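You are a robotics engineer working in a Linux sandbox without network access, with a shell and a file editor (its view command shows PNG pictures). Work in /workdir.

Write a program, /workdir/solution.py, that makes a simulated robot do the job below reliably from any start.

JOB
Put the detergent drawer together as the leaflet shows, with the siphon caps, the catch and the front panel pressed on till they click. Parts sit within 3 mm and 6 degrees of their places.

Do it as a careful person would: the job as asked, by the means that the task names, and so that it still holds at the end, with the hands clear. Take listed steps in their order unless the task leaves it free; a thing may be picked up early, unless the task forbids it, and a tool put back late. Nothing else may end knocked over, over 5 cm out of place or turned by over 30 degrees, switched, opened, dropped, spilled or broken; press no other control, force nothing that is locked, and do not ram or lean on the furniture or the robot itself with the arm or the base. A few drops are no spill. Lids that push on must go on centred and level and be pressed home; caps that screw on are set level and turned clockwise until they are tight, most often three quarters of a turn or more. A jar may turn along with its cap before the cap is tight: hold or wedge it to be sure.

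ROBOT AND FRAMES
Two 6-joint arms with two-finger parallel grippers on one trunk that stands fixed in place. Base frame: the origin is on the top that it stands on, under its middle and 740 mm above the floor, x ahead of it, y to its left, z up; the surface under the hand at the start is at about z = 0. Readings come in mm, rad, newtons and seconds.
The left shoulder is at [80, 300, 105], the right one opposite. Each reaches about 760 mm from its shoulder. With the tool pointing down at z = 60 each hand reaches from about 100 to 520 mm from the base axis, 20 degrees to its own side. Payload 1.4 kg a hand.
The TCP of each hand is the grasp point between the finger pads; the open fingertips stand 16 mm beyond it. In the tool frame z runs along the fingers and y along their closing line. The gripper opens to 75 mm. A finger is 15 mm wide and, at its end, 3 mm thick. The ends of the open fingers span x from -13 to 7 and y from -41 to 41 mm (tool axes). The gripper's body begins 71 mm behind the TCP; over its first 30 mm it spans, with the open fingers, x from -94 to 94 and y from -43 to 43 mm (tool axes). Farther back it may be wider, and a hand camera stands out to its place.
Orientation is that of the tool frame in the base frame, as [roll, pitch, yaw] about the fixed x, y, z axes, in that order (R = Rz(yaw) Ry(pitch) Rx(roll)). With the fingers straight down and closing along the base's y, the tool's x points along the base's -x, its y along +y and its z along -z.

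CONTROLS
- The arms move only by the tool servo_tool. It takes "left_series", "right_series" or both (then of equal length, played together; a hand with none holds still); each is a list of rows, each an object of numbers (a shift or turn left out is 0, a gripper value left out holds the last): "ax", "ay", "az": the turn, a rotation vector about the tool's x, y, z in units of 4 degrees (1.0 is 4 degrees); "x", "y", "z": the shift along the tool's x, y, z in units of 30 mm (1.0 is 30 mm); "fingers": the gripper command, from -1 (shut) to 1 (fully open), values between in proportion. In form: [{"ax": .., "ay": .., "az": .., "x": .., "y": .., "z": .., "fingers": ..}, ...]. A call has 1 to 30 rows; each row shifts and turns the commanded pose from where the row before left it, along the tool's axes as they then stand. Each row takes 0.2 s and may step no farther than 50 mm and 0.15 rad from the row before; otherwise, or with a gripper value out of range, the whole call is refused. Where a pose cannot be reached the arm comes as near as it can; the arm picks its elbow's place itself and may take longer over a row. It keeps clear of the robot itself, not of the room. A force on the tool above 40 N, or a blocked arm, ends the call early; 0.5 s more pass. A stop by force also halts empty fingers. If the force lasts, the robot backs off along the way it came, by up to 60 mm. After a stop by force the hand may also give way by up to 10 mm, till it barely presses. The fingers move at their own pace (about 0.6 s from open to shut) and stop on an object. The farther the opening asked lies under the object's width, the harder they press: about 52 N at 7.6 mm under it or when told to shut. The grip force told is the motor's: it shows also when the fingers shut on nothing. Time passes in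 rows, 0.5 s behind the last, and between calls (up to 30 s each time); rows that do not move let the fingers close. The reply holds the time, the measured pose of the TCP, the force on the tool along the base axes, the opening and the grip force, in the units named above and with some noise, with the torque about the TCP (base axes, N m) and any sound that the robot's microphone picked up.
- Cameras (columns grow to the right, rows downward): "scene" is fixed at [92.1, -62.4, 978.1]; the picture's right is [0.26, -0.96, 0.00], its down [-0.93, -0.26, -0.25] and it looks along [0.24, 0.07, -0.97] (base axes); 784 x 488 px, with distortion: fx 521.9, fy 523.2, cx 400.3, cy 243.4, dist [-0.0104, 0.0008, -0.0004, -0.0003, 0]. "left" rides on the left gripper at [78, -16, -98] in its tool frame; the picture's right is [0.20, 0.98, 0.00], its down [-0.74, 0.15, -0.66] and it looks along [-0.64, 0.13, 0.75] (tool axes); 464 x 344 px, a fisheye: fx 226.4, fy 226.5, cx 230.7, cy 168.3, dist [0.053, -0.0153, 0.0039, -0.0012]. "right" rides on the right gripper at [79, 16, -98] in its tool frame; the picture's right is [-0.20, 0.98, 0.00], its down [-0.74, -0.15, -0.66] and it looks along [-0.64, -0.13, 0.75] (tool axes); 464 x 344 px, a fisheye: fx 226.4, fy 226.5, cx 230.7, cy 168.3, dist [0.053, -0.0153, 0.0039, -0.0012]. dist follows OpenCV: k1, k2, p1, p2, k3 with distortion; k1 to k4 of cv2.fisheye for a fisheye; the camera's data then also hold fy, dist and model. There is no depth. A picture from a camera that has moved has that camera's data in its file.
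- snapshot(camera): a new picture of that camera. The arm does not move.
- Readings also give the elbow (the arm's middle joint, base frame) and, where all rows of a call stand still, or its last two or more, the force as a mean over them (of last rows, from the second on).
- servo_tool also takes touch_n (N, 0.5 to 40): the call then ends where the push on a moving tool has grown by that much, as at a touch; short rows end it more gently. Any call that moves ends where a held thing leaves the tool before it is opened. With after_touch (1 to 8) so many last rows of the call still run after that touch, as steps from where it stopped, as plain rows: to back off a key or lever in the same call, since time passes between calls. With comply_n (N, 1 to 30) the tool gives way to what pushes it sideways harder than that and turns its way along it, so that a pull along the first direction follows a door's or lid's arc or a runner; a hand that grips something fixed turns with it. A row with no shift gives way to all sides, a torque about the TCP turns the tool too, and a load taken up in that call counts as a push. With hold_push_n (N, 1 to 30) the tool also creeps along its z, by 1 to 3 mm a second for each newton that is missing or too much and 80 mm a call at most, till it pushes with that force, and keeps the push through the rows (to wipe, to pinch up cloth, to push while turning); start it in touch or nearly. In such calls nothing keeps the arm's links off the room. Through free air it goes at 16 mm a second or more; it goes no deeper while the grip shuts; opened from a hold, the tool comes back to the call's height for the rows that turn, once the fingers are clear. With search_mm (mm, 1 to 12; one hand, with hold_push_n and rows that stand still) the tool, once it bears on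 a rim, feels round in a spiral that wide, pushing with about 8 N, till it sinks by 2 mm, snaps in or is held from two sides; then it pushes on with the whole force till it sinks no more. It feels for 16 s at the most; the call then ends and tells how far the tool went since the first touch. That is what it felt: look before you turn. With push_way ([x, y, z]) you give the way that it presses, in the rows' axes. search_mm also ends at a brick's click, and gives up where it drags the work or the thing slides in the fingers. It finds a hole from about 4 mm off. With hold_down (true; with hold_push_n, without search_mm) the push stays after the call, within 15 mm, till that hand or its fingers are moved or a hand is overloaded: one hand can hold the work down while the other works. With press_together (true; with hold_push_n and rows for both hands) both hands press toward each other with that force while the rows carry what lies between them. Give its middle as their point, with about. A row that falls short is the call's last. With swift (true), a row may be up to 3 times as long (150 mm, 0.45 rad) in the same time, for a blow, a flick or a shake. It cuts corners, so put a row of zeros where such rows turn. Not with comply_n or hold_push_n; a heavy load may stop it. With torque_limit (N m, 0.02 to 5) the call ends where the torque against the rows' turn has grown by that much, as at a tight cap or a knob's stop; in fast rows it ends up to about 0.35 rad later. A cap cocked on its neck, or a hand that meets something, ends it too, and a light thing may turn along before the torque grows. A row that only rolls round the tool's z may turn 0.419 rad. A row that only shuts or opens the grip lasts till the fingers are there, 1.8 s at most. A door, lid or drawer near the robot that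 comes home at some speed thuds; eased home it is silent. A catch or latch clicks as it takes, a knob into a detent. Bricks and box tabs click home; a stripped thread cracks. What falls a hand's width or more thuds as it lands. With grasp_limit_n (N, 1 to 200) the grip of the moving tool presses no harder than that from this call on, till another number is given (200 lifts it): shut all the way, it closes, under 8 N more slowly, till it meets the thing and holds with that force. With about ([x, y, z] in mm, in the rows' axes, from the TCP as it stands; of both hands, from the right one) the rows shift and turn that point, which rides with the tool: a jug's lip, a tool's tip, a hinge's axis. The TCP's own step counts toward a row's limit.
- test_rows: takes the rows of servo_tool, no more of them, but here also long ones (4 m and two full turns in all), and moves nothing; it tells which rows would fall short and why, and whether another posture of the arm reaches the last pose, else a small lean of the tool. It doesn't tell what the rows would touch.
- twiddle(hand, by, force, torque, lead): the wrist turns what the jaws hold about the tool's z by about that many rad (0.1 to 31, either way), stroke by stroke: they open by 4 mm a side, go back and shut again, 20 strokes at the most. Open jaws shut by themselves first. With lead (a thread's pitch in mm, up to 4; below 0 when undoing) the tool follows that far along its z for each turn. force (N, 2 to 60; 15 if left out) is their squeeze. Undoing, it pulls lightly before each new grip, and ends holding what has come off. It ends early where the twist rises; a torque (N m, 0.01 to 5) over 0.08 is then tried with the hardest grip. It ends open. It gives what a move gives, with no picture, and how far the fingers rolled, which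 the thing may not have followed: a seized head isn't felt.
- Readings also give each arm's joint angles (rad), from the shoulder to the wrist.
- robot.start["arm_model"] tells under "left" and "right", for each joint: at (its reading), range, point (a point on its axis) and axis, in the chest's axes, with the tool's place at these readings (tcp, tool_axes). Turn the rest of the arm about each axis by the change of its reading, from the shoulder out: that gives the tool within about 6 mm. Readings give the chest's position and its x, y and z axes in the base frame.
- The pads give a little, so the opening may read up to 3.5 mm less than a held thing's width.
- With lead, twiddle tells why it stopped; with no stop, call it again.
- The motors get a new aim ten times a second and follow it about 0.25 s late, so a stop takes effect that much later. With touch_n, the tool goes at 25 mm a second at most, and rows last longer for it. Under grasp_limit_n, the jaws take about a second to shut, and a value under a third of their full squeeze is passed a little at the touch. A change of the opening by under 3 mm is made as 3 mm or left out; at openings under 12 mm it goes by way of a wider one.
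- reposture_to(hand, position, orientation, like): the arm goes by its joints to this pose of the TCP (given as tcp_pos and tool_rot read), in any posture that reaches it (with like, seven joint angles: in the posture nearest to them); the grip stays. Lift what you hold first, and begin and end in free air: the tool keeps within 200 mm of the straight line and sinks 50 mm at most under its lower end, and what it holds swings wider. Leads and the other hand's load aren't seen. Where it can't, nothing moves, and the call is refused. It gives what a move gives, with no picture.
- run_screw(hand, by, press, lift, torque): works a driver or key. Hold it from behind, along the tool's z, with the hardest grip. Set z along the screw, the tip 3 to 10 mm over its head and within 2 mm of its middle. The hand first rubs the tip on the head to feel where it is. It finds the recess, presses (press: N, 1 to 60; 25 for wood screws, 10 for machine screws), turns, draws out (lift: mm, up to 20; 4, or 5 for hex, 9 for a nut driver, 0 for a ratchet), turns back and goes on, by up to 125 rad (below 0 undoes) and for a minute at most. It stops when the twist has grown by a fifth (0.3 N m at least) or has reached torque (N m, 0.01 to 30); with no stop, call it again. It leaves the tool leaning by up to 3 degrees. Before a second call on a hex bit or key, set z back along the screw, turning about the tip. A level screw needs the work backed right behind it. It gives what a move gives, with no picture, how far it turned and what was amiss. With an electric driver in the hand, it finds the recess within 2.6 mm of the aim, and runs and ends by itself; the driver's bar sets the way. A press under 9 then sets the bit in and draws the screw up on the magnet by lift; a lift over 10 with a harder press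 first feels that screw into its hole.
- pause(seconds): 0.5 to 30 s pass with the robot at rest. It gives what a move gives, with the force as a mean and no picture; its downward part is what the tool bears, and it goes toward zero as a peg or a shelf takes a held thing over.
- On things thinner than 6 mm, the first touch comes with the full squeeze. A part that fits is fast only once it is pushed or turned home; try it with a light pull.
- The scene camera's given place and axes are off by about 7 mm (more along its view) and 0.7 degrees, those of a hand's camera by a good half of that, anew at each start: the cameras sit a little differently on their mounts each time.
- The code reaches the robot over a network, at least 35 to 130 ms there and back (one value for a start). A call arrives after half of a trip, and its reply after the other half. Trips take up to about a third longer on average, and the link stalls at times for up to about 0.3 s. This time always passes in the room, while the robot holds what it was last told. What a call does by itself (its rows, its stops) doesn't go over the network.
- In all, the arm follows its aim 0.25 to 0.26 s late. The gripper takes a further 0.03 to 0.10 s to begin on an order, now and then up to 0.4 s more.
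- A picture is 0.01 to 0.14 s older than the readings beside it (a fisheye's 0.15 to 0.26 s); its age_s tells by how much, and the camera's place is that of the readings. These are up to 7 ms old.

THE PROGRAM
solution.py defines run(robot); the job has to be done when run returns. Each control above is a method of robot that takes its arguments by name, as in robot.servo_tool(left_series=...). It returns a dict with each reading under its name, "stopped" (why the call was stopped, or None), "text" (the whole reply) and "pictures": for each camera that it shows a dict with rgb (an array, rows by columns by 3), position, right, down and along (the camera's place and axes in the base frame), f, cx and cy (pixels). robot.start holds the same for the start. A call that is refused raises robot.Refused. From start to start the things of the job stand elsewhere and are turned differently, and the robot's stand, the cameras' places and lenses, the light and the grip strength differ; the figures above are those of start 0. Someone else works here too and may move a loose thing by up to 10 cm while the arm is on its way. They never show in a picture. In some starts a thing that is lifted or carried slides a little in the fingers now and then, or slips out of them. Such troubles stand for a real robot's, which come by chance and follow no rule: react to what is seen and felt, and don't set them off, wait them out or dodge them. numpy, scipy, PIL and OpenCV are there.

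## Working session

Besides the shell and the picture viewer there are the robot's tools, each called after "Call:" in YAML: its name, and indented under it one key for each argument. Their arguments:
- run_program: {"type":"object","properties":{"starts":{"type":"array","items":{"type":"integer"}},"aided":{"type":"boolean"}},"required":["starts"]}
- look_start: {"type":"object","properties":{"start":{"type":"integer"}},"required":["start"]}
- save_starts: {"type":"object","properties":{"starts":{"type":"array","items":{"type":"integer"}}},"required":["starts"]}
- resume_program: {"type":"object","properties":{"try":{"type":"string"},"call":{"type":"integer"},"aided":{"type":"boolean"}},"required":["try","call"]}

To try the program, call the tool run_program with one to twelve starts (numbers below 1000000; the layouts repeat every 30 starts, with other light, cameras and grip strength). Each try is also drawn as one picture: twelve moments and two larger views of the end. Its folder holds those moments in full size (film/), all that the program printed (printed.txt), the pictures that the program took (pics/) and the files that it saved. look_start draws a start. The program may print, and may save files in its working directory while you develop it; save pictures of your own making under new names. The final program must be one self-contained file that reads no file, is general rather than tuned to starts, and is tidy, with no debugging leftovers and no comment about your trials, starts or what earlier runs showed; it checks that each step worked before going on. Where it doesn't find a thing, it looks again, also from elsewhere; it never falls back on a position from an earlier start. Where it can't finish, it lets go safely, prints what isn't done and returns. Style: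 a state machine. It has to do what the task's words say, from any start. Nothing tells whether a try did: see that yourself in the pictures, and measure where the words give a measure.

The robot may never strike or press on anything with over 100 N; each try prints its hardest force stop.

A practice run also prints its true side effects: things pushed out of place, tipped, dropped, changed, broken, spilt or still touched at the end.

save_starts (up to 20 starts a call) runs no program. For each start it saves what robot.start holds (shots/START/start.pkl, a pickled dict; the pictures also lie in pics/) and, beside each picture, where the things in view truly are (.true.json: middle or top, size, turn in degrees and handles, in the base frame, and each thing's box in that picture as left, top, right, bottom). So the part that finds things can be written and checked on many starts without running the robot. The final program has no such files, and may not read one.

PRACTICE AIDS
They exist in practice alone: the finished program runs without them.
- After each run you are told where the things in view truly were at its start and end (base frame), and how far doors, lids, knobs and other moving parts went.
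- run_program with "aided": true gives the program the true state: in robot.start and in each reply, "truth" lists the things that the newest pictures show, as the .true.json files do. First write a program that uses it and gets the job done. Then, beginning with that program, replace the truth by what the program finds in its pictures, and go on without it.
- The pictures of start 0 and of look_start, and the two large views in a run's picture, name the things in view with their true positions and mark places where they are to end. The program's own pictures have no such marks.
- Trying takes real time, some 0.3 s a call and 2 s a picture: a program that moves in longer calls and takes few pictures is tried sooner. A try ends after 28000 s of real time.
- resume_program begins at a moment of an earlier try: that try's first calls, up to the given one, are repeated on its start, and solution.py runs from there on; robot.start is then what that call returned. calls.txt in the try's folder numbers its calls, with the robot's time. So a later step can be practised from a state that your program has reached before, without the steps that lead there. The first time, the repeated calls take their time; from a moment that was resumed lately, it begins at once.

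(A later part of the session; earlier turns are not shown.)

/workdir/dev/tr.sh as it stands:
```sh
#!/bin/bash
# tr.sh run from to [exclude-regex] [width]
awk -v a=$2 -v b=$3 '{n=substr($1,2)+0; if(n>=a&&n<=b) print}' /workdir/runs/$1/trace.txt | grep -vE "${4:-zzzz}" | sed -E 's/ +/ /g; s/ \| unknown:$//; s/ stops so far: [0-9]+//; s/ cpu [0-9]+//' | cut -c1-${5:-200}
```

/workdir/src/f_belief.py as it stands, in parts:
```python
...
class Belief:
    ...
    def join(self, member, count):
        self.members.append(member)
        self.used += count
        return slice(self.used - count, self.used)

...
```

Call:
run_program:
  starts: [120,121,122,123,124,125,126,127,128,129,130,131]
  aided: true

```text
start 120: the program ran to its end; ended at 740 s after 487 calls; force stops 0; side effects: none; picture: runs/017_start120/film.png
truly, at the start (base frame, mm): detergent drawer middle [278.0, 41.0, 23.0], turned -73.0 degrees; softener cup middle [57.0, -114.0, 28.0], turned -145.0 degrees; bleach cup middle [472.0, -24.0, 28.0], turned -19.0 degrees; tablet basket middle [310.0, 374.0, 28.0], turned 64.0 degrees; liquid gate middle [348.0, -260.0, 37.0], turned -90.0 degrees; siphon cap middle [241.0, -213.0, 34.0], turned -108.0 degrees; siphon cap middle [347.0, -171.0, 14.0], turned -56.0 degrees; release catch middle [316.0, -101.0, 14.0], turned -91.0 degrees; drawer front panel middle [234.0, 243.0, 15.0], turned 159.0 degrees; detergent drawer leaflet middle [654.0, 38.0, 133.0], turned -93.0 degrees
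truly, at the end (base frame, mm): detergent drawer middle [297.0, 45.0, 23.0], turned -74.0 degrees; softener cup middle [247.0, -6.0, 32.0], turned 106.0 degrees; bleach cup middle [332.0, 18.0, 32.0], turned 107.0 degrees; tablet basket middle [215.0, 53.0, 32.0], turned -73.0 degrees; liquid gate middle [350.0, 92.0, 35.0], turned -74.0 degrees; siphon cap middle [332.0, 18.0, 43.0], turned -62.0 degrees; siphon cap middle [247.0, -6.0, 43.0], turned -48.0 degrees; release catch middle [395.0, 36.0, 48.0], turned -74.0 degrees; drawer front panel middle [176.0, 10.0, 36.0], turned -74.0 degrees
halted: left arm: it fell short
[15 48s] recover panel cpu 17
[16 49s] inspect panel cpu 17
[90 166s]   NO ROUTE right
[105 189s]   NO ROUTE right
[105 189s]   NO ROUTE right
[105 189s]   NO ROUTE right
[484 731s] finish second cap cpu 65
[487 740s] plans/taps panel:5/5 catch:2/3 gate:1/6 basket:3/0 bleach:2/0 softener:1/0 first:1/1 second:2/0

start 121: the program ran to its end; ended at 1280 s after 870 calls; force stops 0; side effects: none; picture: runs/017_start121/film.png
truly, at the start (base frame, mm): detergent drawer middle [372.0, 3.0, 23.0], turned -93.0 degrees; softener cup middle [132.0, -94.0, 28.0], turned 139.0 degrees; bleach cup middle [442.0, 161.0, 28.0], turned -57.0 degrees; tablet basket middle [549.0, 34.0, 28.0], turned 9.0 degrees; liquid gate middle [398.0, -310.0, 37.0], turned -90.0 degrees; siphon cap middle [333.0, -229.0, 14.0], turned 23.0 degrees; siphon cap middle [541.0, -116.0, 14.0], turned 125.0 degrees; release catch middle [335.0, -110.0, 14.0], turned -61.0 degrees; drawer front panel middle [304.0, 233.0, 15.0], turned 94.0 degrees; detergent drawer leaflet middle [708.0, 37.0, 133.0], turned -88.0 degrees
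truly, at the end (base frame, mm): detergent drawer middle [380.0, 3.0, 23.0], turned -94.0 degrees; softener cup middle [316.0, -30.0, 32.0], turned 86.0 degrees; bleach cup middle [405.0, 169.0, 28.0], turned -60.0 degrees; tablet basket middle [306.0, 38.0, 32.0], turned -94.0 degrees; liquid gate middle [447.0, 28.0, 35.0], turned 86.0 degrees; siphon cap middle [333.0, -229.0, 14.0], turned 23.0 degrees; siphon cap middle [445.0, -171.0, 14.0], turned -72.0 degrees; release catch middle [469.0, -40.0, 48.0], turned -94.0 degrees; drawer front panel middle [255.0, 11.0, 36.0], turned -94.0 degrees
[14 49s] inspect panel cpu 22
[16 56s] search panel cpu 24
[280 443s] inspect basket cpu 60
halted: left arm: stopped in row 11 (left hand): the held thing left the tool; the commanded pose is now the measured one
[328 516s] recover bleach cup cpu 64
[328 516s] lose bleach cup cpu 64
[329 517s] search bleach cup cpu 65
[336 533s] inspect bleach cup cpu 69
[338 538s] inspect bleach cup cpu 70
[340 541s] inspect bleach cup cpu 71
[342 544s] inspect bleach cup cpu 72
[344 549s] inspect bleach cup cpu 73
[346 552s] inspect bleach cup cpu 74
[348 555s] inspect bleach cup cpu 75
[350 558s] inspect bleach cup cpu 76
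[352 561s] inspect bleach cup cpu 77
[354 564s] inspect bleach cup cpu 78
[356 568s] inspect bleach cup cpu 78
[358 570s] inspect bleach cup cpu 79
[360 573s] give_up bleach cup cpu 80
[615 917s] put_away softener cup cpu 104
[670 988s] give_up first cap cpu 109
[868 1276s] give_up second cap cpu 156
[868 1276s] finish second cap cpu 156
not done: bleach cup
not done: first cap
not done: second cap
[870 1280s] plans/taps panel:7/8 catch:2/3 gate:1/9 basket:2/1 softener:3/0

start 122: the program crashed; ended at 364 s after 244 calls; force stops 1, the hardest at 40 N; side effects: dd catch is still touched; dd body is still touched; picture: runs/017_start122/film.png
truly, at the start (base frame, mm): detergent drawer middle [342.0, 124.0, 23.0], turned -90.0 degrees; softener cup middle [526.0, 73.0, 28.0], turned -152.0 degrees; bleach cup middle [358.0, 366.0, 28.0], turned -31.0 degrees; tablet basket middle [486.0, 383.0, 28.0], turned 35.0 degrees; liquid gate middle [398.0, -160.0, 37.0], turned -90.0 degrees; siphon cap middle [205.0, -109.0, 14.0], turned -62.0 degrees; siphon cap middle [434.0, -57.0, 14.0], turned 10.0 degrees; release catch middle [424.0, 6.0, 10.0], turned 12.0 degrees; drawer front panel middle [224.0, 270.0, 15.0], turned -2.0 degrees; detergent drawer leaflet middle [696.0, 153.0, 133.0], turned -92.0 degrees
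truly, at the end (base frame, mm): detergent drawer middle [350.0, 110.0, 23.0], turned -96.0 degrees; softener cup middle [526.0, 73.0, 28.0], turned -152.0 degrees; bleach cup middle [358.0, 366.0, 28.0], turned -31.0 degrees; tablet basket middle [486.0, 383.0, 28.0], turned 35.0 degrees; liquid gate middle [398.0, -160.0, 37.0], turned -90.0 degrees; siphon cap middle [205.0, -109.0, 14.0], turned -62.0 degrees; siphon cap middle [434.0, -57.0, 14.0], turned 10.0 degrees; release catch middle [438.0, 62.0, 69.0], turned 84.0 degrees; drawer front panel middle [225.0, 123.0, 36.0], turned -96.0 degrees; detergent drawer leaflet middle [696.0, 153.0, 133.0], turned -92.0 degrees
manded pose is now the measured one
[197 308s] recover catch cpu 44
[243 360s] put_away catch cpu 47
[243 360s] lower_here catch cpu 47
[244 364s] plans/taps panel:3/2
Traceback (most recent call last):
  File "solution.py", line 2122, in run
    try: _inner_run(_Guarded(robot, globals().get('LIMIT', 600)))
         ~~~~~~~~~~^^^^^^^^^^^^^^^^^^^^^^^^^^^^^^^^^^^^^^^^^^^^^^
  File "solution.py", line 2096, in run
    try: _run(robot)
         ~~~~^^^^^^^
  File "solution.py", line 2099, in _run
    if 'RESUME' not in globals(): return _plain_run(_Logged(robot))
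                                         ~~~~~~~~~~^^^^^^^^^^^^^^^^
  File "solution.py", line 1987, in run
    Job(robot).run()
    ~~~~~~~~~~~~~~^^
  File "solution.py", line 1546, in run
    state = state()
  File "solution.py", line 2084, in outer
    r = inner(J)
  File "solution.py", line 1826, in lower_here
    self.sink(shifted(arm.tool.world(), -gap * EZ), 0, 5)
    ~~~~~~~~~^^^^^^^^^^^^^^^^^^^^^^^^^^^^^^^^^^^^^^^^^^^^
  File "solution.py", line 2028, in outer
    r = inner(self, *a, **k); after(self, r, *a, **k); return r
  File "solution.py", line 1624, in sink
    self.glide(shifted(goal, self.height_over(goal) * EZ), shifted(goal, height * EZ), pace)
    ~~~~~~~~~~^^^^^^^^^^^^^^^^^^^^^^^^^^^^^^^^^^^^^^^^^^^^^^^^^^^^^^^^^^^^^^^^^^^^^^^^^^^^^^
  File "solution.py", line 2028, in outer
    r = inner(self, *a, **k); after(self, r, *a, **k); return r
                              ~~~~~^^^^^^^^^^^^^^^^^^
  File "solution.py", line 2060, in <lambda>
    _wrap(Job, 'glide', lambda J, r, a, b, p: say('  glide short by', (apply(b, PAD) - apply(J.arm.tool.world(), PAD)).round(1), *_seat(J)))
                                                                                                                                  ~~~~~^^^
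  File "solution.py", line 2058, in _seat
    def _seat(J): return ('vs seat', six(offset(inv(J.place()) @ J.part.world()))) if J.part.held() else ()
                                                    ~~~~~~~^^
  File "solution.py", line 1642, in place
    return self.host.world() @ self.seat if self.final else self.leave.place
                                                            ^^^^^^^^^^^^^^^^
AttributeError: 'NoneType' object has no attribute 'place'

start 123: the program ran to its end; ended at 1004 s after 607 calls; force stops 1, the hardest at 40 N; side effects: none; picture: runs/017_start123/film.png
truly, at the start (base frame, mm): detergent drawer middle [310.0, 14.0, 23.0], turned -71.0 degrees; softener cup middle [300.0, -149.0, 28.0], turned 117.0 degrees; bleach cup middle [341.0, 259.0, 28.0], turned -72.0 degrees; tablet basket middle [531.0, 207.0, 28.0], turned -55.0 degrees; liquid gate middle [398.0, -310.0, 37.0], turned -90.0 degrees; siphon cap middle [160.0, -153.0, 14.0], turned -93.0 degrees; siphon cap middle [529.0, -91.0, 14.0], turned 30.0 degrees; release catch middle [527.0, -4.0, 14.0], turned -83.0 degrees; drawer front panel middle [246.0, 224.0, 15.0], turned 92.0 degrees; detergent drawer leaflet middle [712.0, -42.0, 133.0], turned -90.0 degrees
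truly, at the end (base frame, mm): detergent drawer middle [304.0, 25.0, 23.0], turned -74.0 degrees; softener cup middle [255.0, -28.0, 32.0], turned 106.0 degrees; bleach cup middle [339.0, -2.0, 32.0], turned -74.0 degrees; tablet basket middle [223.0, 33.0, 32.0], turned -74.0 degrees; liquid gate middle [359.0, 71.0, 35.0], turned 106.0 degrees; siphon cap middle [339.0, -2.0, 43.0], turned -167.0 degrees; siphon cap middle [255.0, -28.0, 43.0], turned -36.0 degrees; release catch middle [403.0, 16.0, 48.0], turned -73.0 degrees; drawer front panel middle [454.0, 486.0, 15.0], turned 74.0 degrees
halted: left arm: stopped in row 1 (left hand): the force on the tool passed its limit at 40 N (the readings are from after the stop); the commanded pose is now the measured one
[75 136s] recover panel cpu 21
[76 137s] inspect panel cpu 22
[79 140s] search panel cpu 25
[93 185s] search panel cpu 47
[107 228s] search panel cpu 65
[122 281s] give_up panel cpu 88
[251 477s] search basket cpu 105
[389 679s] put_away first cap cpu 123
halted: right arm: stopped in row 3 (right hand): the arm was blocked (hand on something outside); the commanded pose is now the measured one
[502 845s] recover second cap cpu 133
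halted: right arm: stopped in row 3 (right hand): the arm was blocked (hand on something outside); the commanded pose is now the measured one
[531 886s] recover second cap cpu 136
halted: right arm: stopped in row 3 (right hand): the arm was blocked (hand on something outside); the commanded pose is now the measured one
[551 917s] recover second cap cpu 137
[552 919s] put_away second cap cpu 137
[604 992s] finish second cap cpu 142
not done: panel
[607 1004s] plans/taps catch:4/2 gate:1/0 basket:4/0 bleach:1/0 softener:1/1 first:4/0 second:3/0

start 124: the program ran to its end; ended at 954 s after 610 calls; force stops 0; side effects: none; picture: runs/017_start124/film.png
truly, at the start (base frame, mm): detergent drawer middle [347.0, 60.0, 23.0], turned -98.0 degrees; softener cup middle [161.0, -123.0, 28.0], turned -139.0 degrees; bleach cup middle [464.0, 238.0, 28.0], turned -18.0 degrees; tablet basket middle [556.0, 384.0, 28.0], turned -63.0 degrees; liquid gate middle [398.0, -210.0, 37.0], turned -90.0 degrees; siphon cap middle [323.0, -177.0, 14.0], turned -158.0 degrees; siphon cap middle [463.0, -141.0, 34.0], turned -79.0 degrees; release catch middle [510.0, -20.0, 10.0], turned -162.0 degrees; drawer front panel middle [266.0, 211.0, 15.0], turned 6.0 degrees; detergent drawer leaflet middle [670.0, 53.0, 133.0], turned -83.0 degrees
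truly, at the end (base frame, mm): detergent drawer middle [353.0, 46.0, 23.0], turned -102.0 degrees; softener cup middle [285.0, 23.0, 32.0], turned -102.0 degrees; bleach cup middle [371.0, 5.0, 32.0], turned 78.0 degrees; tablet basket middle [284.0, 91.0, 32.0], turned -102.0 degrees; liquid gate middle [422.0, 62.0, 35.0], turned -102.0 degrees; siphon cap middle [371.0, 5.0, 43.0], turned -107.0 degrees; siphon cap middle [285.0, 23.0, 43.0], turned -176.0 degrees; release catch middle [435.0, -8.0, 48.0], turned 78.0 degrees; drawer front panel middle [230.0, 72.0, 36.0], turned -102.0 degrees
[261 424s] put_away catch cpu 41
[567 887s] inspect second cap cpu 72
[607 942s] finish second cap cpu 75
[610 954s] plans/taps panel:3/3 catch:8/0 gate:1/0 basket:1/1 bleach:2/0 softener:1/0 first:2/0 second:2/0

start 125: the program ran to its end; ended at 749 s after 506 calls; force stops 0; side effects: none; picture: runs/017_start125/film.png
truly, at the start (base frame, mm): detergent drawer middle [282.0, 110.0, 23.0], turned -90.0 degrees; softener cup middle [127.0, -23.0, 28.0], turned -55.0 degrees; bleach cup middle [338.0, 489.0, 28.0], turned 89.0 degrees; tablet basket middle [423.0, 389.0, 28.0], turned -176.0 degrees; liquid gate middle [348.0, -210.0, 37.0], turned -90.0 degrees; siphon cap middle [159.0, -104.0, 34.0], turned -115.0 degrees; siphon cap middle [276.0, -112.0, 34.0], turned -58.0 degrees; release catch middle [332.0, -90.0, 14.0], turned -70.0 degrees; drawer front panel middle [321.0, 316.0, 15.0], turned 75.0 degrees; detergent drawer leaflet middle [588.0, 32.0, 133.0], turned -85.0 degrees
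truly, at the end (base frame, mm): detergent drawer middle [320.0, 107.0, 23.0], turned -87.0 degrees; softener cup middle [261.0, 68.0, 32.0], turned 94.0 degrees; bleach cup middle [348.0, 72.0, 32.0], turned -87.0 degrees; tablet basket middle [241.0, 133.0, 32.0], turned -87.0 degrees; liquid gate middle [383.0, 140.0, 35.0], turned -87.0 degrees; siphon cap middle [348.0, 72.0, 43.0], turned -66.0 degrees; siphon cap middle [261.0, 68.0, 43.0], turned 93.0 degrees; release catch middle [414.0, 76.0, 48.0], turned -88.0 degrees; drawer front panel middle [194.0, 100.0, 36.0], turned -87.0 degrees
[333 504s] checked softener cup taps 2 [ 0.17 -2.83  0.47  0.81  0.11 -0.14]  plan
[503 737s] finish second cap cpu 64
[506 749s] plans/taps panel:3/11 catch:2/0 gate:1/0 basket:1/0 bleach:1/0 softener:1/2 softener:2/2 first:1/1 second:1/2

start 126: the program ran to its end; ended at 1172 s after 765 calls; force stops 0; side effects: none; picture: runs/017_start126/film.png
truly, at the start (base frame, mm): detergent drawer middle [330.0, 193.0, 23.0], turned -99.0 degrees; softener cup middle [543.0, -14.0, 28.0], turned -118.0 degrees; bleach cup middle [393.0, 356.0, 28.0], turned -177.0 degrees; tablet basket middle [546.0, 416.0, 28.0], turned 98.0 degrees; liquid gate middle [398.0, -110.0, 37.0], turned -90.0 degrees; siphon cap middle [272.0, 34.0, 34.0], turned -69.0 degrees; siphon cap middle [541.0, 114.0, 14.0], turned -121.0 degrees; release catch middle [384.0, 28.0, 14.0], turned -99.0 degrees; drawer front panel middle [296.0, 456.0, 36.0], turned -103.0 degrees; detergent drawer leaflet middle [710.0, 165.0, 133.0], turned -91.0 degrees
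truly, at the end (base frame, mm): detergent drawer middle [328.0, 157.0, 23.0], turned -93.0 degrees; softener cup middle [265.0, 123.0, 32.0], turned 87.0 degrees; bleach cup middle [352.0, 119.0, 32.0], turned 87.0 degrees; tablet basket middle [252.0, 190.0, 32.0], turned 88.0 degrees; liquid gate middle [394.0, 184.0, 35.0], turned -93.0 degrees; siphon cap middle [265.0, 123.0, 43.0], turned -59.0 degrees; siphon cap middle [352.0, 119.0, 43.0], turned -45.0 degrees; release catch middle [418.0, 116.0, 48.0], turned -93.0 degrees; drawer front panel middle [202.0, 162.0, 36.0], turned -93.0 degrees
[159 254s] put_away panel cpu 35
[282 445s] put_away panel cpu 48
[562 866s] put_away softener cup cpu 79
[700 1077s] inspect second cap cpu 96
[704 1083s] inspect second cap cpu 97
[762 1164s] finish second cap cpu 107
[765 1172s] plans/taps panel:8/2 catch:2/0 gate:1/0 basket:3/0 bleach:1/0 softener:3/0 first:2/1 second:4/1

start 127: the program ran to its end; ended at 1375 s after 879 calls; force stops 3, the hardest at 40 N; side effects: none; picture: runs/017_start127/film.png
truly, at the start (base frame, mm): detergent drawer middle [338.0, 124.0, 23.0], turned -115.0 degrees; softener cup middle [529.0, -113.0, 28.0], turned -17.0 degrees; bleach cup middle [483.0, 324.0, 28.0], turned 125.0 degrees; tablet basket middle [388.0, 293.0, 28.0], turned -85.0 degrees; liquid gate middle [398.0, -210.0, 37.0], turned -90.0 degrees; siphon cap middle [333.0, -92.0, 34.0], turned -82.0 degrees; siphon cap middle [457.0, -117.0, 34.0], turned -82.0 degrees; release catch middle [402.0, -60.0, 10.0], turned -46.0 degrees; drawer front panel middle [219.0, 373.0, 15.0], turned -30.0 degrees; detergent drawer leaflet middle [689.0, 29.0, 133.0], turned -89.0 degrees
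truly, at the end (base frame, mm): detergent drawer middle [350.0, 120.0, 23.0], turned -117.0 degrees; softener cup middle [279.0, 116.0, 32.0], turned 63.0 degrees; bleach cup middle [357.0, 75.0, 32.0], turned 63.0 degrees; tablet basket middle [295.0, 181.0, 32.0], turned -117.0 degrees; liquid gate middle [421.0, 117.0, 35.0], turned -117.0 degrees; siphon cap middle [357.0, 75.0, 43.0], turned 60.0 degrees; siphon cap middle [279.0, 116.0, 43.0], turned -40.0 degrees; release catch middle [465.0, -26.0, 14.0], turned 136.0 degrees; drawer front panel middle [238.0, 177.0, 36.0], turned -117.0 degrees
halted: left arm: stopped in row 4 (left hand): the force on the tool passed its limit at 40 N (the readings are from after the stop); the commanded pose is now the measured one
[81 158s] recover panel cpu 32
[433 702s] put_away catch cpu 75
halted: right arm: stopped in row 3 (right hand): the force on the tool passed its limit at 40 N (the readings are from after the stop); the commanded pose is now the measured one
[536 857s] recover catch cpu 98
halted: right arm: it fell short
[537 858s] recover catch cpu 98
halted: right arm: stopped in row 6 (right hand): the force on the tool passed its limit at 40 N (the readings are from after the stop); the commanded pose is now the measured one
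[538 860s] recover catch cpu 98
[539 862s] put_away catch cpu 98
[552 885s] give_up catch cpu 99
[877 1368s] finish second cap cpu 139
not done: catch
[879 1375s] plans/taps panel:4/12 gate:1/0 basket:1/3 bleach:1/0 softener:1/3 first:4/1 second:2/1

start 128: the program crashed; ended at 1678 s after 1214 calls; force stops 0; side effects: none; picture: runs/017_start128/film.png
truly, at the start (base frame, mm): detergent drawer middle [357.0, -302.0, 23.0], turned -101.0 degrees; softener cup middle [140.0, -440.0, 28.0], turned 176.0 degrees; bleach cup middle [347.0, -146.0, 28.0], turned -99.0 degrees; tablet basket middle [546.0, -98.0, 28.0], turned -49.0 degrees; liquid gate middle [398.0, -610.0, 37.0], turned -90.0 degrees; siphon cap middle [201.0, -534.0, 14.0], turned -88.0 degrees; siphon cap middle [473.0, -448.0, 34.0], turned -80.0 degrees; drawer front panel middle [197.0, -90.0, 15.0], turned 135.0 degrees
truly, at the end (base frame, mm): detergent drawer middle [358.0, -287.0, 23.0], turned -100.0 degrees; softener cup middle [140.0, -440.0, 28.0], turned 176.0 degrees; bleach cup middle [347.0, -146.0, 28.0], turned -99.0 degrees; tablet basket middle [249.0, -97.0, 28.0], turned -104.0 degrees; liquid gate middle [398.0, -610.0, 37.0], turned -90.0 degrees; siphon cap middle [201.0, -534.0, 14.0], turned -88.0 degrees; siphon cap middle [473.0, -448.0, 34.0], turned -80.0 degrees; release catch middle [380.0, -413.0, 14.0], turned 39.0 degrees; drawer front panel middle [234.0, -266.0, 36.0], turned -99.0 degrees; detergent drawer leaflet middle [658.0, -399.0, 133.0], turned -83.0 degrees
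halted: left arm: stopped in row 11 (left hand): the held thing left the tool; the commanded pose is now the measured one
[22 64s] recover panel cpu 23
[22 64s] lose panel cpu 23
[23 66s] search panel cpu 23
[395 630s] put_away catch cpu 77
[532 820s] give_up catch cpu 91
[714 1021s] give_up gate cpu 100
[1010 1426s] put_away basket cpu 132
[1145 1593s] give_up basket cpu 144
[1214 1678s] plans/taps panel:6/2
watchdog: whole run too long

start 129: the program ran to its end; ended at 641 s after 442 calls; force stops 0; side effects: none; picture: runs/017_start129/film.png
truly, at the start (base frame, mm): detergent drawer middle [315.0, -23.0, 23.0], turned -91.0 degrees; softener cup middle [516.0, 41.0, 28.0], turned -145.0 degrees; bleach cup middle [373.0, 253.0, 28.0], turned -85.0 degrees; tablet basket middle [149.0, 182.0, 28.0], turned -45.0 degrees; liquid gate middle [398.0, -310.0, 37.0], turned -90.0 degrees; siphon cap middle [194.0, -182.0, 34.0], turned -96.0 degrees; siphon cap middle [352.0, -228.0, 34.0], turned -67.0 degrees; release catch middle [263.0, -130.0, 14.0], turned -70.0 degrees; drawer front panel middle [362.0, 145.0, 15.0], turned 170.0 degrees; detergent drawer leaflet middle [707.0, 22.0, 133.0], turned -90.0 degrees
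truly, at the end (base frame, mm): detergent drawer middle [322.0, -22.0, 23.0], turned -90.0 degrees; softener cup middle [261.0, -58.0, 32.0], turned -90.0 degrees; bleach cup middle [349.0, -58.0, 32.0], turned -90.0 degrees; tablet basket middle [246.0, 8.0, 32.0], turned -90.0 degrees; liquid gate middle [387.0, 8.0, 35.0], turned 90.0 degrees; siphon cap middle [261.0, -58.0, 43.0], turned 129.0 degrees; siphon cap middle [349.0, -58.0, 43.0], turned 96.0 degrees; release catch middle [414.0, -58.0, 48.0], turned -88.0 degrees; drawer front panel middle [197.0, -21.0, 36.0], turned -90.0 degrees
[439 629s] finish second cap cpu 60
[442 641s] plans/taps panel:3/2 catch:2/6 gate:1/0 basket:1/1 bleach:1/0 softener:1/0 first:1/4 second:1/0

start 130: the program crashed; ended at 753 s after 467 calls; force stops 0; side effects: dd bleach siphon is still touched; picture: runs/017_start130/film.png
truly, at the start (base frame, mm): detergent drawer middle [266.0, 41.0, 23.0], turned -83.0 degrees; softener cup middle [329.0, -123.0, 28.0], turned 47.0 degrees; bleach cup middle [496.0, 89.0, 28.0], turned -63.0 degrees; tablet basket middle [434.0, 263.0, 28.0], turned 104.0 degrees; liquid gate middle [398.0, -310.0, 37.0], turned -90.0 degrees; siphon cap middle [217.0, -228.0, 34.0], turned -112.0 degrees; siphon cap middle [438.0, -221.0, 14.0], turned -134.0 degrees; release catch middle [452.0, -52.0, 10.0], turned 35.0 degrees; drawer front panel middle [298.0, 280.0, 36.0], turned -67.0 degrees; detergent drawer leaflet middle [669.0, -64.0, 133.0], turned -85.0 degrees
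truly, at the end (base frame, mm): detergent drawer middle [276.0, 37.0, 23.0], turned -83.0 degrees; softener cup middle [219.0, -6.0, 32.0], turned 97.0 degrees; bleach cup middle [306.0, 4.0, 32.0], turned -83.0 degrees; tablet basket middle [196.0, 57.0, 32.0], turned 97.0 degrees; liquid gate middle [337.0, 74.0, 35.0], turned 97.0 degrees; siphon cap middle [217.0, -228.0, 34.0], turned -112.0 degrees; siphon cap middle [338.0, -198.0, 16.0], turned -112.0 degrees; release catch middle [371.0, 11.0, 48.0], turned -84.0 degrees; drawer front panel middle [151.0, 22.0, 36.0], turned -84.0 degrees; detergent drawer leaflet middle [669.0, -64.0, 133.0], turned -85.0 degrees
first cap cpu 75
[466 748s] lower_here first cap cpu 75
[467 753s] plans/taps panel:3/5 catch:6/2 gate:1/1 basket:1/0 bleach:1/1 softener:1/0 softener:2/4 softener:3/0
Traceback (most recent call last):
  File "solution.py", line 2122, in run
    try: _inner_run(_Guarded(robot, globals().get('LIMIT', 600)))
         ~~~~~~~~~~^^^^^^^^^^^^^^^^^^^^^^^^^^^^^^^^^^^^^^^^^^^^^^
  File "solution.py", line 2096, in run
    try: _run(robot)
         ~~~~^^^^^^^
  File "solution.py", line 2099, in _run
    if 'RESUME' not in globals(): return _plain_run(_Logged(robot))
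                                         ~~~~~~~~~~^^^^^^^^^^^^^^^^
  File "solution.py", line 1987, in run
    Job(robot).run()
    ~~~~~~~~~~~~~~^^
  File "solution.py", line 1546, in run
    state = state()
  File "solution.py", line 2084, in outer
    r = inner(J)
  File "solution.py", line 1826, in lower_here
    self.sink(shifted(arm.tool.world(), -gap * EZ), 0, 5)
    ~~~~~~~~~^^^^^^^^^^^^^^^^^^^^^^^^^^^^^^^^^^^^^^^^^^^^
  File "solution.py", line 2028, in outer
    r = inner(self, *a, **k); after(self, r, *a, **k); return r
  File "solution.py", line 1624, in sink
    self.glide(shifted(goal, self.height_over(goal) * EZ), shifted(goal, height * EZ), pace)
    ~~~~~~~~~~^^^^^^^^^^^^^^^^^^^^^^^^^^^^^^^^^^^^^^^^^^^^^^^^^^^^^^^^^^^^^^^^^^^^^^^^^^^^^^
  File "solution.py", line 2028, in outer
    r = inner(self, *a, **k); after(self, r, *a, **k); return r
                              ~~~~~^^^^^^^^^^^^^^^^^^
  File "solution.py", line 2060, in <lambda>
    _wrap(Job, 'glide', lambda J, r, a, b, p: say('  glide short by', (apply(b, PAD) - apply(J.arm.tool.world(), PAD)).round(1), *_seat(J)))
                                                                                                                                  ~~~~~^^^
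  File "solution.py", line 2058, in _seat
    def _seat(J): return ('vs seat', six(offset(inv(J.place()) @ J.part.world()))) if J.part.held() else ()
                                                    ~~~~~~~^^
  File "solution.py", line 1642, in place
    return self.host.world() @ self.seat if self.final else self.leave.place
                                                            ^^^^^^^^^^^^^^^^
AttributeError: 'NoneType' object has no attribute 'place'

start 131: the program crashed; ended at 1499 s after 1071 calls; force stops 1, the hardest at 40 N; side effects: dd soft is still touched; picture: runs/017_start131/film.png
truly, at the start (base frame, mm): detergent drawer middle [362.0, 6.0, 23.0], turned -88.0 degrees; softener cup middle [535.0, -203.0, 28.0], turned 155.0 degrees; bleach cup middle [509.0, 238.0, 28.0], turned -153.0 degrees; tablet basket middle [416.0, 146.0, 28.0], turned -27.0 degrees; liquid gate middle [398.0, -310.0, 37.0], turned -90.0 degrees; siphon cap middle [315.0, -287.0, 34.0], turned -127.0 degrees; siphon cap middle [487.0, -109.0, 34.0], turned -95.0 degrees; release catch middle [432.0, -162.0, 14.0], turned -83.0 degrees; drawer front panel middle [266.0, 251.0, 15.0], turned 64.0 degrees; detergent drawer leaflet middle [700.0, 22.0, 133.0], turned -89.0 degrees
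truly, at the end (base frame, mm): detergent drawer middle [367.0, 10.0, 23.0], turned -89.0 degrees; softener cup middle [312.0, -30.0, 99.0], turned 91.0 degrees; bleach cup middle [394.0, -25.0, 32.0], turned 91.0 degrees; tablet basket middle [264.0, 171.0, 28.0], turned 44.0 degrees; liquid gate middle [431.0, 41.0, 35.0], turned -89.0 degrees; siphon cap middle [315.0, -287.0, 34.0], turned -127.0 degrees; siphon cap middle [487.0, -109.0, 34.0], turned -95.0 degrees; release catch middle [460.0, -24.0, 48.0], turned -89.0 degrees; drawer front panel middle [242.0, 7.0, 36.0], turned -89.0 degrees; detergent drawer leaflet middle [700.0, 22.0, 133.0], turned -89.0 degrees
halted: right arm: stopped in row 3 (right hand): the arm was blocked (hand on something outside); the commanded pose is now the measured one
[162 264s] recover catch cpu 37
halted: right arm: stopped in row 3 (right hand): the arm was blocked (hand on something outside); the commanded pose is now the measured one
[183 296s] recover catch cpu 39
[206 326s] put_away catch cpu 42
halted: right arm: stopped in row 4 (right hand): the force on the tool passed its limit at 40 N (the readings are from after the stop); the commanded pose is now the measured one
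[326 485s] recover gate cpu 51
[608 862s] put_away basket cpu 114
[782 1064s] give_up basket cpu 128
[1001 1391s] put_away bleach cup cpu 199
halted: left arm: it fell short
[1004 1396s] recover bleach cup cpu 199
[1005 1397s] put_away bleach cup cpu 199
[1071 1498s] plans/taps panel:4/2 catch:5/6 gate:1/5 bleach:5/0
watchdog: whole run too long
```

```bash
cd /workdir; cat > dev/seq.py <<'E'
"seq.py run: the states of a run, compressed"
import sys,re,glob
for run in sys.argv[1:]:
  for d in sorted(glob.glob('/workdir/runs/'+run)):
    out=[];part=None;last=None
    for l in open(d+'/trace.txt'):
        m=re.match(r'\[(\d+) \d+s\] (\w+) (.*?) ?cpu',l)
        if 'nohelper' in l: out.append('NH')
        if 'NO ROUTE' in l: out.append('NR')
        p=re.match(r'\[(\d+) \d+s\] plan .* (left|right) w (\d+) .* ([+-]\d+) ([+-]\d+) .*(final|\])$',l.strip())
        if p: out.append('<%s%s %s %s%s>'%(p[2][0],p[3],p[4],p[5],'F' if p[6]=='final' else ''))
        if not m: continue
        n,s,pt=m.groups()
        if s in('next_step','reach','release','carry'): continue
        if pt!=part: out.append('\n  %s:'%pt.upper()); part=pt
        if s==last and s=='enter': out[-1]+='+'
        else: out.append({'plan':'P'+n,'grip':'g','watch':'w','enter':'e','lower':'l','press':'p','check':'c','set_down':'sd','start_over':'SO','hook':'h','find_ribs':'rib'}.get(s,s.upper()+n))
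        last=s
    print(d.split('/')[-1],' '.join(out))
E
python3 dev/seq.py '017_*' | cut -c1-420
```

```text
017_start120 
  : SURVEY0 SEARCH12 
  PANEL: P12 <l11 +45 -45> g RECOVER15 INSPECT16 P19 <l11 +15 +15> g sd P42 <l11 +45 -45> g sd P64 <l20 -15 -15F> g P77 <l20 +0 +0F> g w NR NH h SO w NR NR NR NH h l p c 
  CATCH: P124 rib P126 <l20 -15 -15F> g w e+++ l p c 
  GATE: P175 <r12 -30 -30F> g w NH e++++++ l c 
  BASKET: P246 <l50 +0 +0F> P249 <l50 +0 +0F> P251 <l50 +0 +0F> g w e l c 
  BLEACH CUP: P288 <l50 +30 +30F> g P301 <r60 -30 -30F> g w NH e l c 
  SOFTENER CUP: P328 <r50 -15 -15F> g w e l c 
  FIRST CAP: P365 <r16 +15 +15F> g w e+ l p c 
  SECOND CAP: P419 <r18 +4 +4> g sd P445 <r16 -41 +45F> g w e l p c FINISH484
017_start121 
  : SURVEY0 SEARCH12 
  PANEL: P12 <r20 -45 -45F> INSPECT14 P16 SEARCH16 P18 <l11 +15 +15> g sd P39 <l11 +45 -45> g sd P63 <l20 +0 +0F> g w NH h SO w NH h SO w h l p c 
  CATCH: P128 rib P130 <r20 -15 -15F> g w e+++ l p c 
  GATE: P192 <r12 -30 -30F> g w e l SO w e l SO w e+++ l c 
  BASKET: P277 <l46 -30 -30F> INSPECT280 P282 <l46 -30 -30F> g w e+ l c 
  BLEACH CUP: P314 <l50 -15 -15F> g RECOVER328 LOSE328 SEARCH329 P334 <l50 -15 -15F> P336 INSPECT336 P338 INSPECT338 P340 INSPECT340 P342 INSPECT342 P344 INSPECT344 P346 INSPECT346 P348 INSPECT348 P350 INSPECT350 P352 INSPECT352 P354 INSPECT354 P356 INSPECT356 P358 INSPECT358 P360 GIVE_UP360 
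  SOFTENER CUP: P360 <r50 +0 +0F> g w e SO w e SO w e SO w e SO w e SO w e SO w e SO w e SO w e SO w e SO w e SO w e SO PUT_AWAY615 sd P629 <r50 -15 -15F> g w e l c 
  FIRST CAP: GIVE_UP670 
  SECOND CAP: P670 <r18 +16 +4> g P684 <r18 +16 +4> g P697 <r18 +16 +4> g P710 <r18 +16 +4> g P723 <r18 +16 +4> g P736 <r18 +16 +4> g P749 <r18 +16 +4> g P762 <r18 +16 +4> g P775 <r18 +16 +4> g P788 <r18 +16 +4> g P801 <r18 +16 +4> g P814 <r18 +16 +4> g P827 <r18 +16 +4> g P840 <r18 +16 +4> g sd P868 GIVE_UP868 FINISH868
017_start122 
  : SURVEY0 SEARCH12 
  PANEL: P12 <l11 +15 +15> g sd P38 <l11 +45 -45> g sd P60 <l20 +0 +0F> g w h l p c 
  CATCH: P102 rib P104 <l30 -45 +45F> g w e+ SO w e+++ RECOVER197 SO w e++ SO PUT_AWAY243 LOWER_HERE243
017_start123 
  : SURVEY0 SEARCH12 
  PANEL: P12 <l11 +15 +15> g sd P33 <l11 +45 -45> g sd P55 <l20 -15 -15F> g P67 <l20 -30 -30F> g RECOVER75 INSPECT76 P79 SEARCH79 P93 SEARCH93 P107 SEARCH107 P122 GIVE_UP122 
  CATCH: P122 rib P124 <r30 +30 +30F> g P132 rib P134 <l30 -45 -45F> g w e SO w e SO w e l p c 
  GATE: P214 <r12 +30 +30F> g w e l c 
  BASKET: P251 SEARCH251 P254 <l46 -15 -15F> g w e l c 
  BLEACH CUP: P288 <l60 -15 -15F> g w e l c 
  SOFTENER CUP: P324 <r50 -15 -15F> g w e+ l c 
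  FIRST CAP: P374 <l16 -41 +45F> g PUT_AWAY389 sd P400 <r16 +30 +30F> g P415 <r16 +30 +30F> g w e l p c 
  SECOND CAP: P451 <r16 -41 +45F> g w e+ l p RECOVER502 SO w e l p RECOVER531 SO w e l p RECOVER551 SO PUT_AWAY552 sd P565 <r16 +15 +15F> g w e l p c FINISH604
017_start124 
  : SURVEY0 SEARCH12 
  PANEL: P12 <l11 +15 +15> g sd P36 <l11 +45 -45> g sd P59 <l20 +0 +0F> g w h SO w h l p c 
  CATCH: P116 rib P118 <r30 -30 -30> g sd P144 rib P146 <l30 -45 +45F> g w e l SO w e l SO w e+++ SO w e+ SO PUT_AWAY261 sd P276 rib P278 <l30 +30 +30F> g P290 <l30 +15 +15F> g w e l p c 
  GATE: P329 <r12 -30 -30F> g w e l c 
  BASKET: P365 <l46 +15 +15F> g w e SO w e l c 
  BLEACH CUP: P416 <l50 -15 -15F> g P431 <l50 -15 -15F> g w e l c 
  SOFTENER CUP: P466 <r50 +15 +15F> g w e l c 
  FIRST CAP: P499 <r18 -4 -4> g sd P525 <r16 -41 +45F> g w e l p c 
  SECOND CAP: P564 <r16 +30 +30F> INSPECT567 P569 <r16 +30 +30F> g w e l p c FINISH607
017_start125 
  : SURVEY0 SEARCH12 
  PANEL: P12 <l11 +15 +15> g sd P34 <l11 +45 -45> g sd P58 <l20 +0 +0F> g w NH h SO w h SO w h SO w NH h l p c 
  CATCH: P144 rib P146 <l20 -15 -15F> g w e l p c 
  GATE: P181 <r12 -30 -30F> g w NH e l c 
  BASKET: P213 <l50 +0 +0F> g w e l c 
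  BLEACH CUP: P248 <l60 +0 +0F> g w e l c 
  SOFTENER CUP: P278 <r50 +15 +15F> g w e++ l c P333 <l50 -1 +0F> g w e++ l c 
  FIRST CAP: P380 <l16 +15 +15F> g w e SO w e l p c 
  SECOND CAP: P439 <l16 +15 +15F> g w e+ SO w e l p c FINISH503
017_start126 
  : SURVEY0 SEARCH12 
  PANEL: P12 <l20 +15 +15F> g P23 <l20 +0 +0F> g P34 <l20 +0 +0F> g w h SO w h SO w h SO w h SO w h SO PUT_AWAY159 sd P173 <l20 +15 +15F> g w h SO w h SO w h SO w h SO PUT_AWAY282 sd P296 <r20 -15 -15F> g P310 <l20 +15 +15F> g w h l p c 
  CATCH: P354 rib P358 <l30 +0 +0F> g w e l p c 
  GATE: P391 <l12 -30 -30F> g w e l c 
  BASKET: P421 <l50 -15 -15F> P424 <l46 -15 -15F> P426 <l50 -15 -15F> g w e l c 
  BLEACH CUP: P460 <l60 +0 +0F> g w e l c 
  SOFTENER CUP: P500 <r50 +30 +30F> g w NH e l SO w NH e l SO w NH e l SO w NH e l SO PUT_AWAY562 sd P576 <l50 +0 +0F> g w e l c 
  FIRST CAP: P611 <l18 +16 +4> g sd P636 <r16 -41 +46F> g w e SO w e l p c 
  SECOND CAP: P697 <l16 +15 +15F> INSPECT700 P702 <l16 +15 +15F> INSPECT704 P706 <l16 +15 +14F> g P717 <l16 +15 +15F> g w e+ l p c FINISH762
017_start127 
  : SURVEY0 SEARCH12 
  PANEL: P12 <l11 +15 +15> g sd P37 <l11 +45 -45> g sd P61 <l20 +0 +0F> g P72 <l20 -15 -15F> g RECOVER81 SO w h SO w h SO w h l p c 
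  CATCH: P152 rib P160 <l30 -45 +45> g sd P183 rib P185 <r30 +0 +0> g P199 rib P201 <r30 +0 +0> g sd P228 rib P234 <l30 -45 +45> g sd P257 rib P259 <r20 +15 +15F> g w NH e SO w e SO w NH e SO w NH e SO w e SO w e l SO w e SO w NH e SO w NH e SO w e SO PUT_AWAY433 sd P447 rib P449 <r30 -15 -15F> g w NH e SO w e SO w e SO w NH e SO w e RECOVER536 SO RECOVER537 SO RECOVER538 SO PUT_AWAY539 sd P552 GIVE_UP552 
  GATE: P552 <r12 -30 -30F> g w e l c 
  BASKET: P589 <l50 +0 +0F> g w e l SO w e l c 
  BLEACH CUP: P640 <l50 -15 -15F> g w e l c 
  SOFTENER CUP: P667 <r3 -15 -15F> g w e+++ l c 
  FIRST CAP: P723 <r16 +30 +30F> g P738 <r16 +30 +30F> g P750 <r16 +30 +30F> g P763 <l16 +30 +29F> g w e SO w NH e l p c 
  SECOND CAP: P816 <r16 +15 +14F> g P831 <r16 +15 +14F> g w e SO w NH e l p c FINISH877
017_start128 
  : SURVEY0 SEARCH12 
  PANEL: P12 <l11 +45 -45> g RECOVER22 LOSE22 SEARCH23 P26 <l11 +45 -45> g sd P49 <r20 +0 +0F> g P63 <r20 +0 +0F> g P76 <r20 +0 +0F> g P89 <r20 +0 +0F> g w NH h l p c 
  CATCH: P129 rib P131 <r30 +15 +15F> g P144 <r30 +15 +15F> g w e SO w e SO w e SO w e SO w e SO w e SO w e SO w e SO w e SO w e SO w e SO w e SO PUT_AWAY395 sd P413 rib P415 <r30 +15 +15F> g P428 <r30 +15 +15F> g P441 <r30 +0 +0F> g P454 <r30 +0 +0F> g P467 <r30 +15 +15F> g P480 <r30 +15 +15F> g P493 <r30 +15 +15F> g P506 <r30 +15 +15F> g P519 <r30 +15 +15F> g P532 GIVE_UP532 
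  GATE: P532 <r12 -15 -15F> g P545 <r12 -15 -15F> g P558 <r12 -14 -15F> g P571 <r12 -14 -15F> g P584 <r12 -14 -15F> g P597 <r12 -14 -15F> g P610 <r12 -14 -15F> g P623 <r12 -14 -15F> g P636 <r12 -14 -15F> g P649 <r12 -14 -15F> g P662 <r12 -14 -15F> g P675 <r12 -14 -15F> g P688 <r12 -14 -15F> g P701 <r12 -14 -15F> g P714 GIVE_UP714 
  BASKET: P714 <r46 +30 +30F> g P728 <r46 +30 +30F> g P741 <r46 +30 +30F> g P756 <r50 -30 -30F> g w e SO w e SO w e SO w e SO w e SO w e SO w e SO w e SO w e SO w e SO w e SO w e SO PUT_AWAY1010 sd P1028 <r46 +0 +0F> g P1041 <r46 +0 +0F> g P1054 <r46 +0 +0F> g P1067 <r46 +0 +0F> g P1080 <r46 +0 +0F> g P1093 <r46 +0 +0F> g P1106 <r46 +0 +0F> g P1119 <r46 +0 +0F> g P1132 <r46 +0 +0F> g P1145 GIVE_UP1145 
  BLEACH CUP: P1145 <r60 +0 +0F> g P1158 <r60 +0 +0F> g P1171 <r60 +0 +0F> g P1184 <r60 +0 +0F> g P1197 <r60 +0 +0F> g P1210 <r60 +0 +0F> g
017_start129 
  : SURVEY0 SEARCH12 
  PANEL: P12 <l11 +15 +15> g sd P33 <l11 +45 -45> g sd P57 <l20 -15 -15F> g w NH h l p c 
  CATCH: P91 rib P93 <r20 -15 -15F> g w e++++++ l p c 
  GATE: P191 <r12 -30 -30F> g w e l c 
  BASKET: P226 <l50 +15 +15F> g w e+ l c 
  BLEACH CUP: P266 <l60 -15 -15F> g w e l c 
  SOFTENER CUP: P304 <l50 -30 -30F> g w e l c 
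  FIRST CAP: P341 <r16 +15 +15F> g w e+ l SO w e l p c 
  SECOND CAP: P399 <r16 +15 +15F> g w e l p c FINISH439
017_start130 
  : SURVEY0 SEARCH12 
  PANEL: P18 <l20 +0 +0F> g P30 <l20 -15 -15F> g P41 <l20 -30 -30F> g w h SO w h l p c 
  CATCH: P97 rib P103 <r30 -15 -15> g sd P126 rib P128 <r30 -45 +45> g sd P152 rib P154 <r20 -15 -15F> g w e++ l p c 
  GATE: P196 <r12 -30 -30F> g w e+ l c 
  BASKET: P238 <l46 +0 +0F> g w e l c 
  BLEACH CUP: P271 <l60 -15 -15F> g w NH e+ l c 
  SOFTENER CUP: P301 <r50 +0 +0F> g w e l c P337 <l50 +15 +15F> g w e++++ l c P413 <l50 +15 +15F> g w e l c 
  FIRST CAP: P451 <r18 -4 -4> g PUT_AWAY466 LOWER_HERE466
017_start131 
  : SURVEY0 SEARCH12 
  PANEL: P12 <l11 +15 +15> g sd P35 <l11 +45 -45> g sd P61 <l20 -15 -15F> g P71 <l20 -30 -30F> g w h l p c 
  CATCH: P106 rib P108 <r30 +15 +15F> g w e l SO w e l p RECOVER162 SO w e l p RECOVER183 SO w e SO PUT_AWAY206 sd P218 rib P220 <r30 +30 +30F> g w e+ l SO w e++ l p c 
  GATE: P309 <r36 -33 -30F> g w RECOVER326 SO w e+ l c 
  BASKET: P368 <l46 -15 -15F> g w e SO w e SO w e SO w e SO w e SO w e SO w e SO w e SO w e SO w e SO w e SO w e SO PUT_AWAY608 sd P626 <l50 -15 -15F> g P639 <l50 -15 -15F> g P652 <l50 -15 -15F> g P665 <l50 -15 -15F> g P678 <l50 -15 -15F> g P691 <l50 -15 -15F> g P704 <l50 -15 -15F> g P717 <l50 -15 -15F> g P730 <l50 -15 -15F> g P743 <l50 -15 -15F> g P756 <l50 -15 -15F> g P769 <l50 -15 -15F> g P782 GIVE_UP782 
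  BLEACH CUP: P782 <l50 -30 -30F> g P795 <l60 -30 -30F> g w e SO w e SO w e SO w e SO w e SO w e SO w e SO w e SO w e SO w e SO w e SO w e SO PUT_AWAY1001 RECOVER1004 SO PUT_AWAY1005 sd P1019 <r60 +30 +30F> g w e l c 
  SOFTENER CUP: P1054 <r50 -30 -30F> g w
```

```bash
cd /workdir; dev/tr.sh 017_start128 20 28 'truth' 200; dev/tr.sh 017_start128 49 64 'truth|look' 200;  dev/tr.sh 017_start128 536 546 'truth|look' 200
```

```text
[20 60s] servo l 4 rows [146.8, -42.6, 37.7] F [1.6, 0.7, 5.3] w 20.5 0.0 
[20 60s] glide short by [ 1.3 1.1 -2.9]
[20 60s] sink to -0.3 got 2.6
[20 60s] off 1.91 [-1.35 -1.14 2.6 ] [-0.7 0.4 -0.22] sd [0.77 0.75 0.73 0.28 0.36 0.35] lead [ 2. -10. -3. -2. -3. -3.] inhand 
[21 61s] servo l 2 rows [147.0, -43.0, 37.3] F [-0.5, 1.8, 4.5] w 11.2 48.3 
[22 64s] servo l 11 rows [148.9, -44.5, 134.9] F [-0.2, 0.2, 0.0] w 2.6 0.1 stopped in row 11 (left hand): the held thing left the tool; the commanded pose is now the measured one stopped in row 11 (l
[22 64s] recover panel
[22 64s] lose panel
[23 66s] servo l 3 rows [148.4, -43.5, 139.3] F [-0.5, 0.4, -2.1] w 2.6 0.1 
[23 66s] search panel
[24 67s] repos l 0 rows [148.3, -43.6, 139.2] F [0.1, 0.1, 0.2] w 2.6 0.1 
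[25 71s] servo l 20 rows [273.5, 444.1, 392.4] F [1.4, -1.3, -3.4] w 0.0 44.2 
[26 71s] look scene drawer:0.88/100%/x1 softener:0.86/100%/x2 stand:0.90/78%/x1 gate:0.84/78%/x1 bleach:0.90/22%/x1 first:0.81/99%/x3 second:0.79/100%/x2 basket:0.78/100%/x1 leaflet:0.67/100%/x11 catc
[26 71s] plan panel
[26 71s] plan panel left w 11 pad [72. 12. 28.] +45 -45 [153. -70. 14.] [ 183. -116. 0.]
[26 71s] reach panel
[27 80s] servo l 21 rows [104.4, -10.4, 101.9] F [2.3, 0.1, 1.1] w 74.9 0.1 
[28 80s] look left panel:0.87/85%/x3
[28 80s] grip panel
[49 111s] plan panel
[49 111s] plan panel right w 20 pad [ 0. -10. 62.] +0 +0 [ 185. -113. 36.] final
[49 111s] reach panel
[50 117s] servo l 23 rows [271.3, 443.9, 395.3] F [0.7, -1.5, -4.3] w 0.0 43.1 
[51 123s] servo r 27 rows [171.9, -95.1, 107.8] F [0.8, -1.7, 2.4] w 74.2 0.1 
[52 123s] grip panel
[53 125s] servo r 3 rows [172.3, -99.5, 102.4] F [-0.8, 2.4, 2.2] w 40.3 0.2 
[54 127s] servo r 8 rows [169.8, -98.5, 97.3] F [2.0, -0.9, 3.2] w 40.3 0.1 
[55 127s] off 15.47 [-5.65 14.21 30.16] [0.75 1.39 0.27] sd [0.63 0.69 0.57 0.47 0.36 0.36] lead [-23. -19. 15. 1. 19. -20.] inhand 
[56 130s] servo r 8 rows [174.1, -108.9, 93.8] F [1.6, -0.8, 2.1] w 40.3 0.0 
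[57 130s] off 4.17 [-1.19 3.91 26.82] [0.32 0.19 0.23] sd [0.54 0.61 0.54 0.42 0.33 0.33] lead [-24. -23. 15. -1. 20. -23.] inhand 
[58 132s] servo r 8 rows [174.4, -108.9, 95.6] F [0.8, -1.5, 2.1] w 40.3 0.0 
[59 132s] off 4.14 [-0.64 3.94 28.69] [ 0.89 -0.12 0.34] sd [0.49 0.57 0.52 0.39 0.3 0.32] lead [-24. -21. 15. -2. 22. -24.] inhand 
[60 134s] servo r 8 rows [174.1, -108.9, 92.9] F [2.2, -0.9, 2.0] w 40.3 0.0 
[61 134s] off 4.12 [-0.91 3.95 26.02] [ 0.45 -0.02 0.12] sd [0.47 0.54 0.5 0.36 0.29 0.31] lead [-24. -23. 15. -1. 22. -24.] inhand 
[61 134s] off 4.12 [-0.91 3.95 26.02] [ 0.45 -0.02 0.12] sd [0.47 0.54 0.5 0.36 0.29 0.31] lead [-24. -23. 15. -1. 22. -24.] inhand 
[62 136s] servo r 4 rows [173.5, -104.2, 112.9] F [1.2, -0.8, -5.0] w 40.3 0.1 
[63 136s] plan panel
[63 136s] plan panel right w 20 pad [ 0. -10. 62.] +0 +0 [ 185. -114. 36.] final
[63 136s] reach panel
[64 138s] servo r 4 rows [174.1, -110.4, 107.6] F [-1.1, 1.1, 2.4] w 74.2 0.0 
[536 827s] servo r 8 rows [389.3, -603.6, 116.2] F [5.7, -5.5, 3.3] w 32.0 0.2 
[537 827s] off 13.95 [-7.44 11.47 43.83] [ 1.39 1.6 -0.11] sd [0.51 0.4 0.81 0.31 0.32 0.34] lead [ -9. 28. -35. 24. 2. -6.] inhand 
[538 830s] servo r 8 rows [388.5, -605.8, 111.6] F [5.8, -6.1, 3.1] w 32.0 0.0 
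[539 830s] off 12.82 [-8.19 9.39 39.51] [2.07 1.95 0.14] sd [0.47 0.36 0.75 0.29 0.32 0.32] lead [ -9. 28. -35. 26. 3. -4.] inhand 
[540 832s] servo r 8 rows [387.5, -606.2, 113.6] F [3.8, -5.7, 2.2] w 32.0 0.0 
[541 832s] off 13.32 [-9.19 9.1 41.53] [ 2.03 2.15 -0.14] sd [0.45 0.35 0.74 0.27 0.31 0.31] lead [ -9. 28. -35. 23. 3. -5.] inhand 
[542 834s] servo r 8 rows [388.3, -607.2, 107.5] F [6.7, -7.4, 3.0] w 32.0 0.1 
[543 834s] off 12.36 [-8.63 8.17 34.68] [ 2.73 2.38 -0.04] sd [0.45 0.33 0.72 0.26 0.3 0.3 ] lead [ -9. 26. -35. 22. 4. -4.] inhand 
[543 834s] off 12.36 [-8.63 8.17 34.68] [ 2.73 2.38 -0.04] sd [0.45 0.33 0.72 0.26 0.3 0.3 ] lead [ -9. 26. -35. 22. 4. -4.] inhand 
[544 836s] servo r 3 rows [383.8, -602.3, 102.4] F [-1.4, -0.3, 0.6] w 32.0 0.1 
[545 836s] plan gate
[545 836s] plan gate right w 12 pad [ 0. 0. 58.] -15 -15 [ 383. -623. 36.] final
[545 836s] reach gate
[546 837s] servo r 4 rows [387.1, -603.0, 90.8] F [5.0, -6.5, 1.6] w 74.9 0.0 
```

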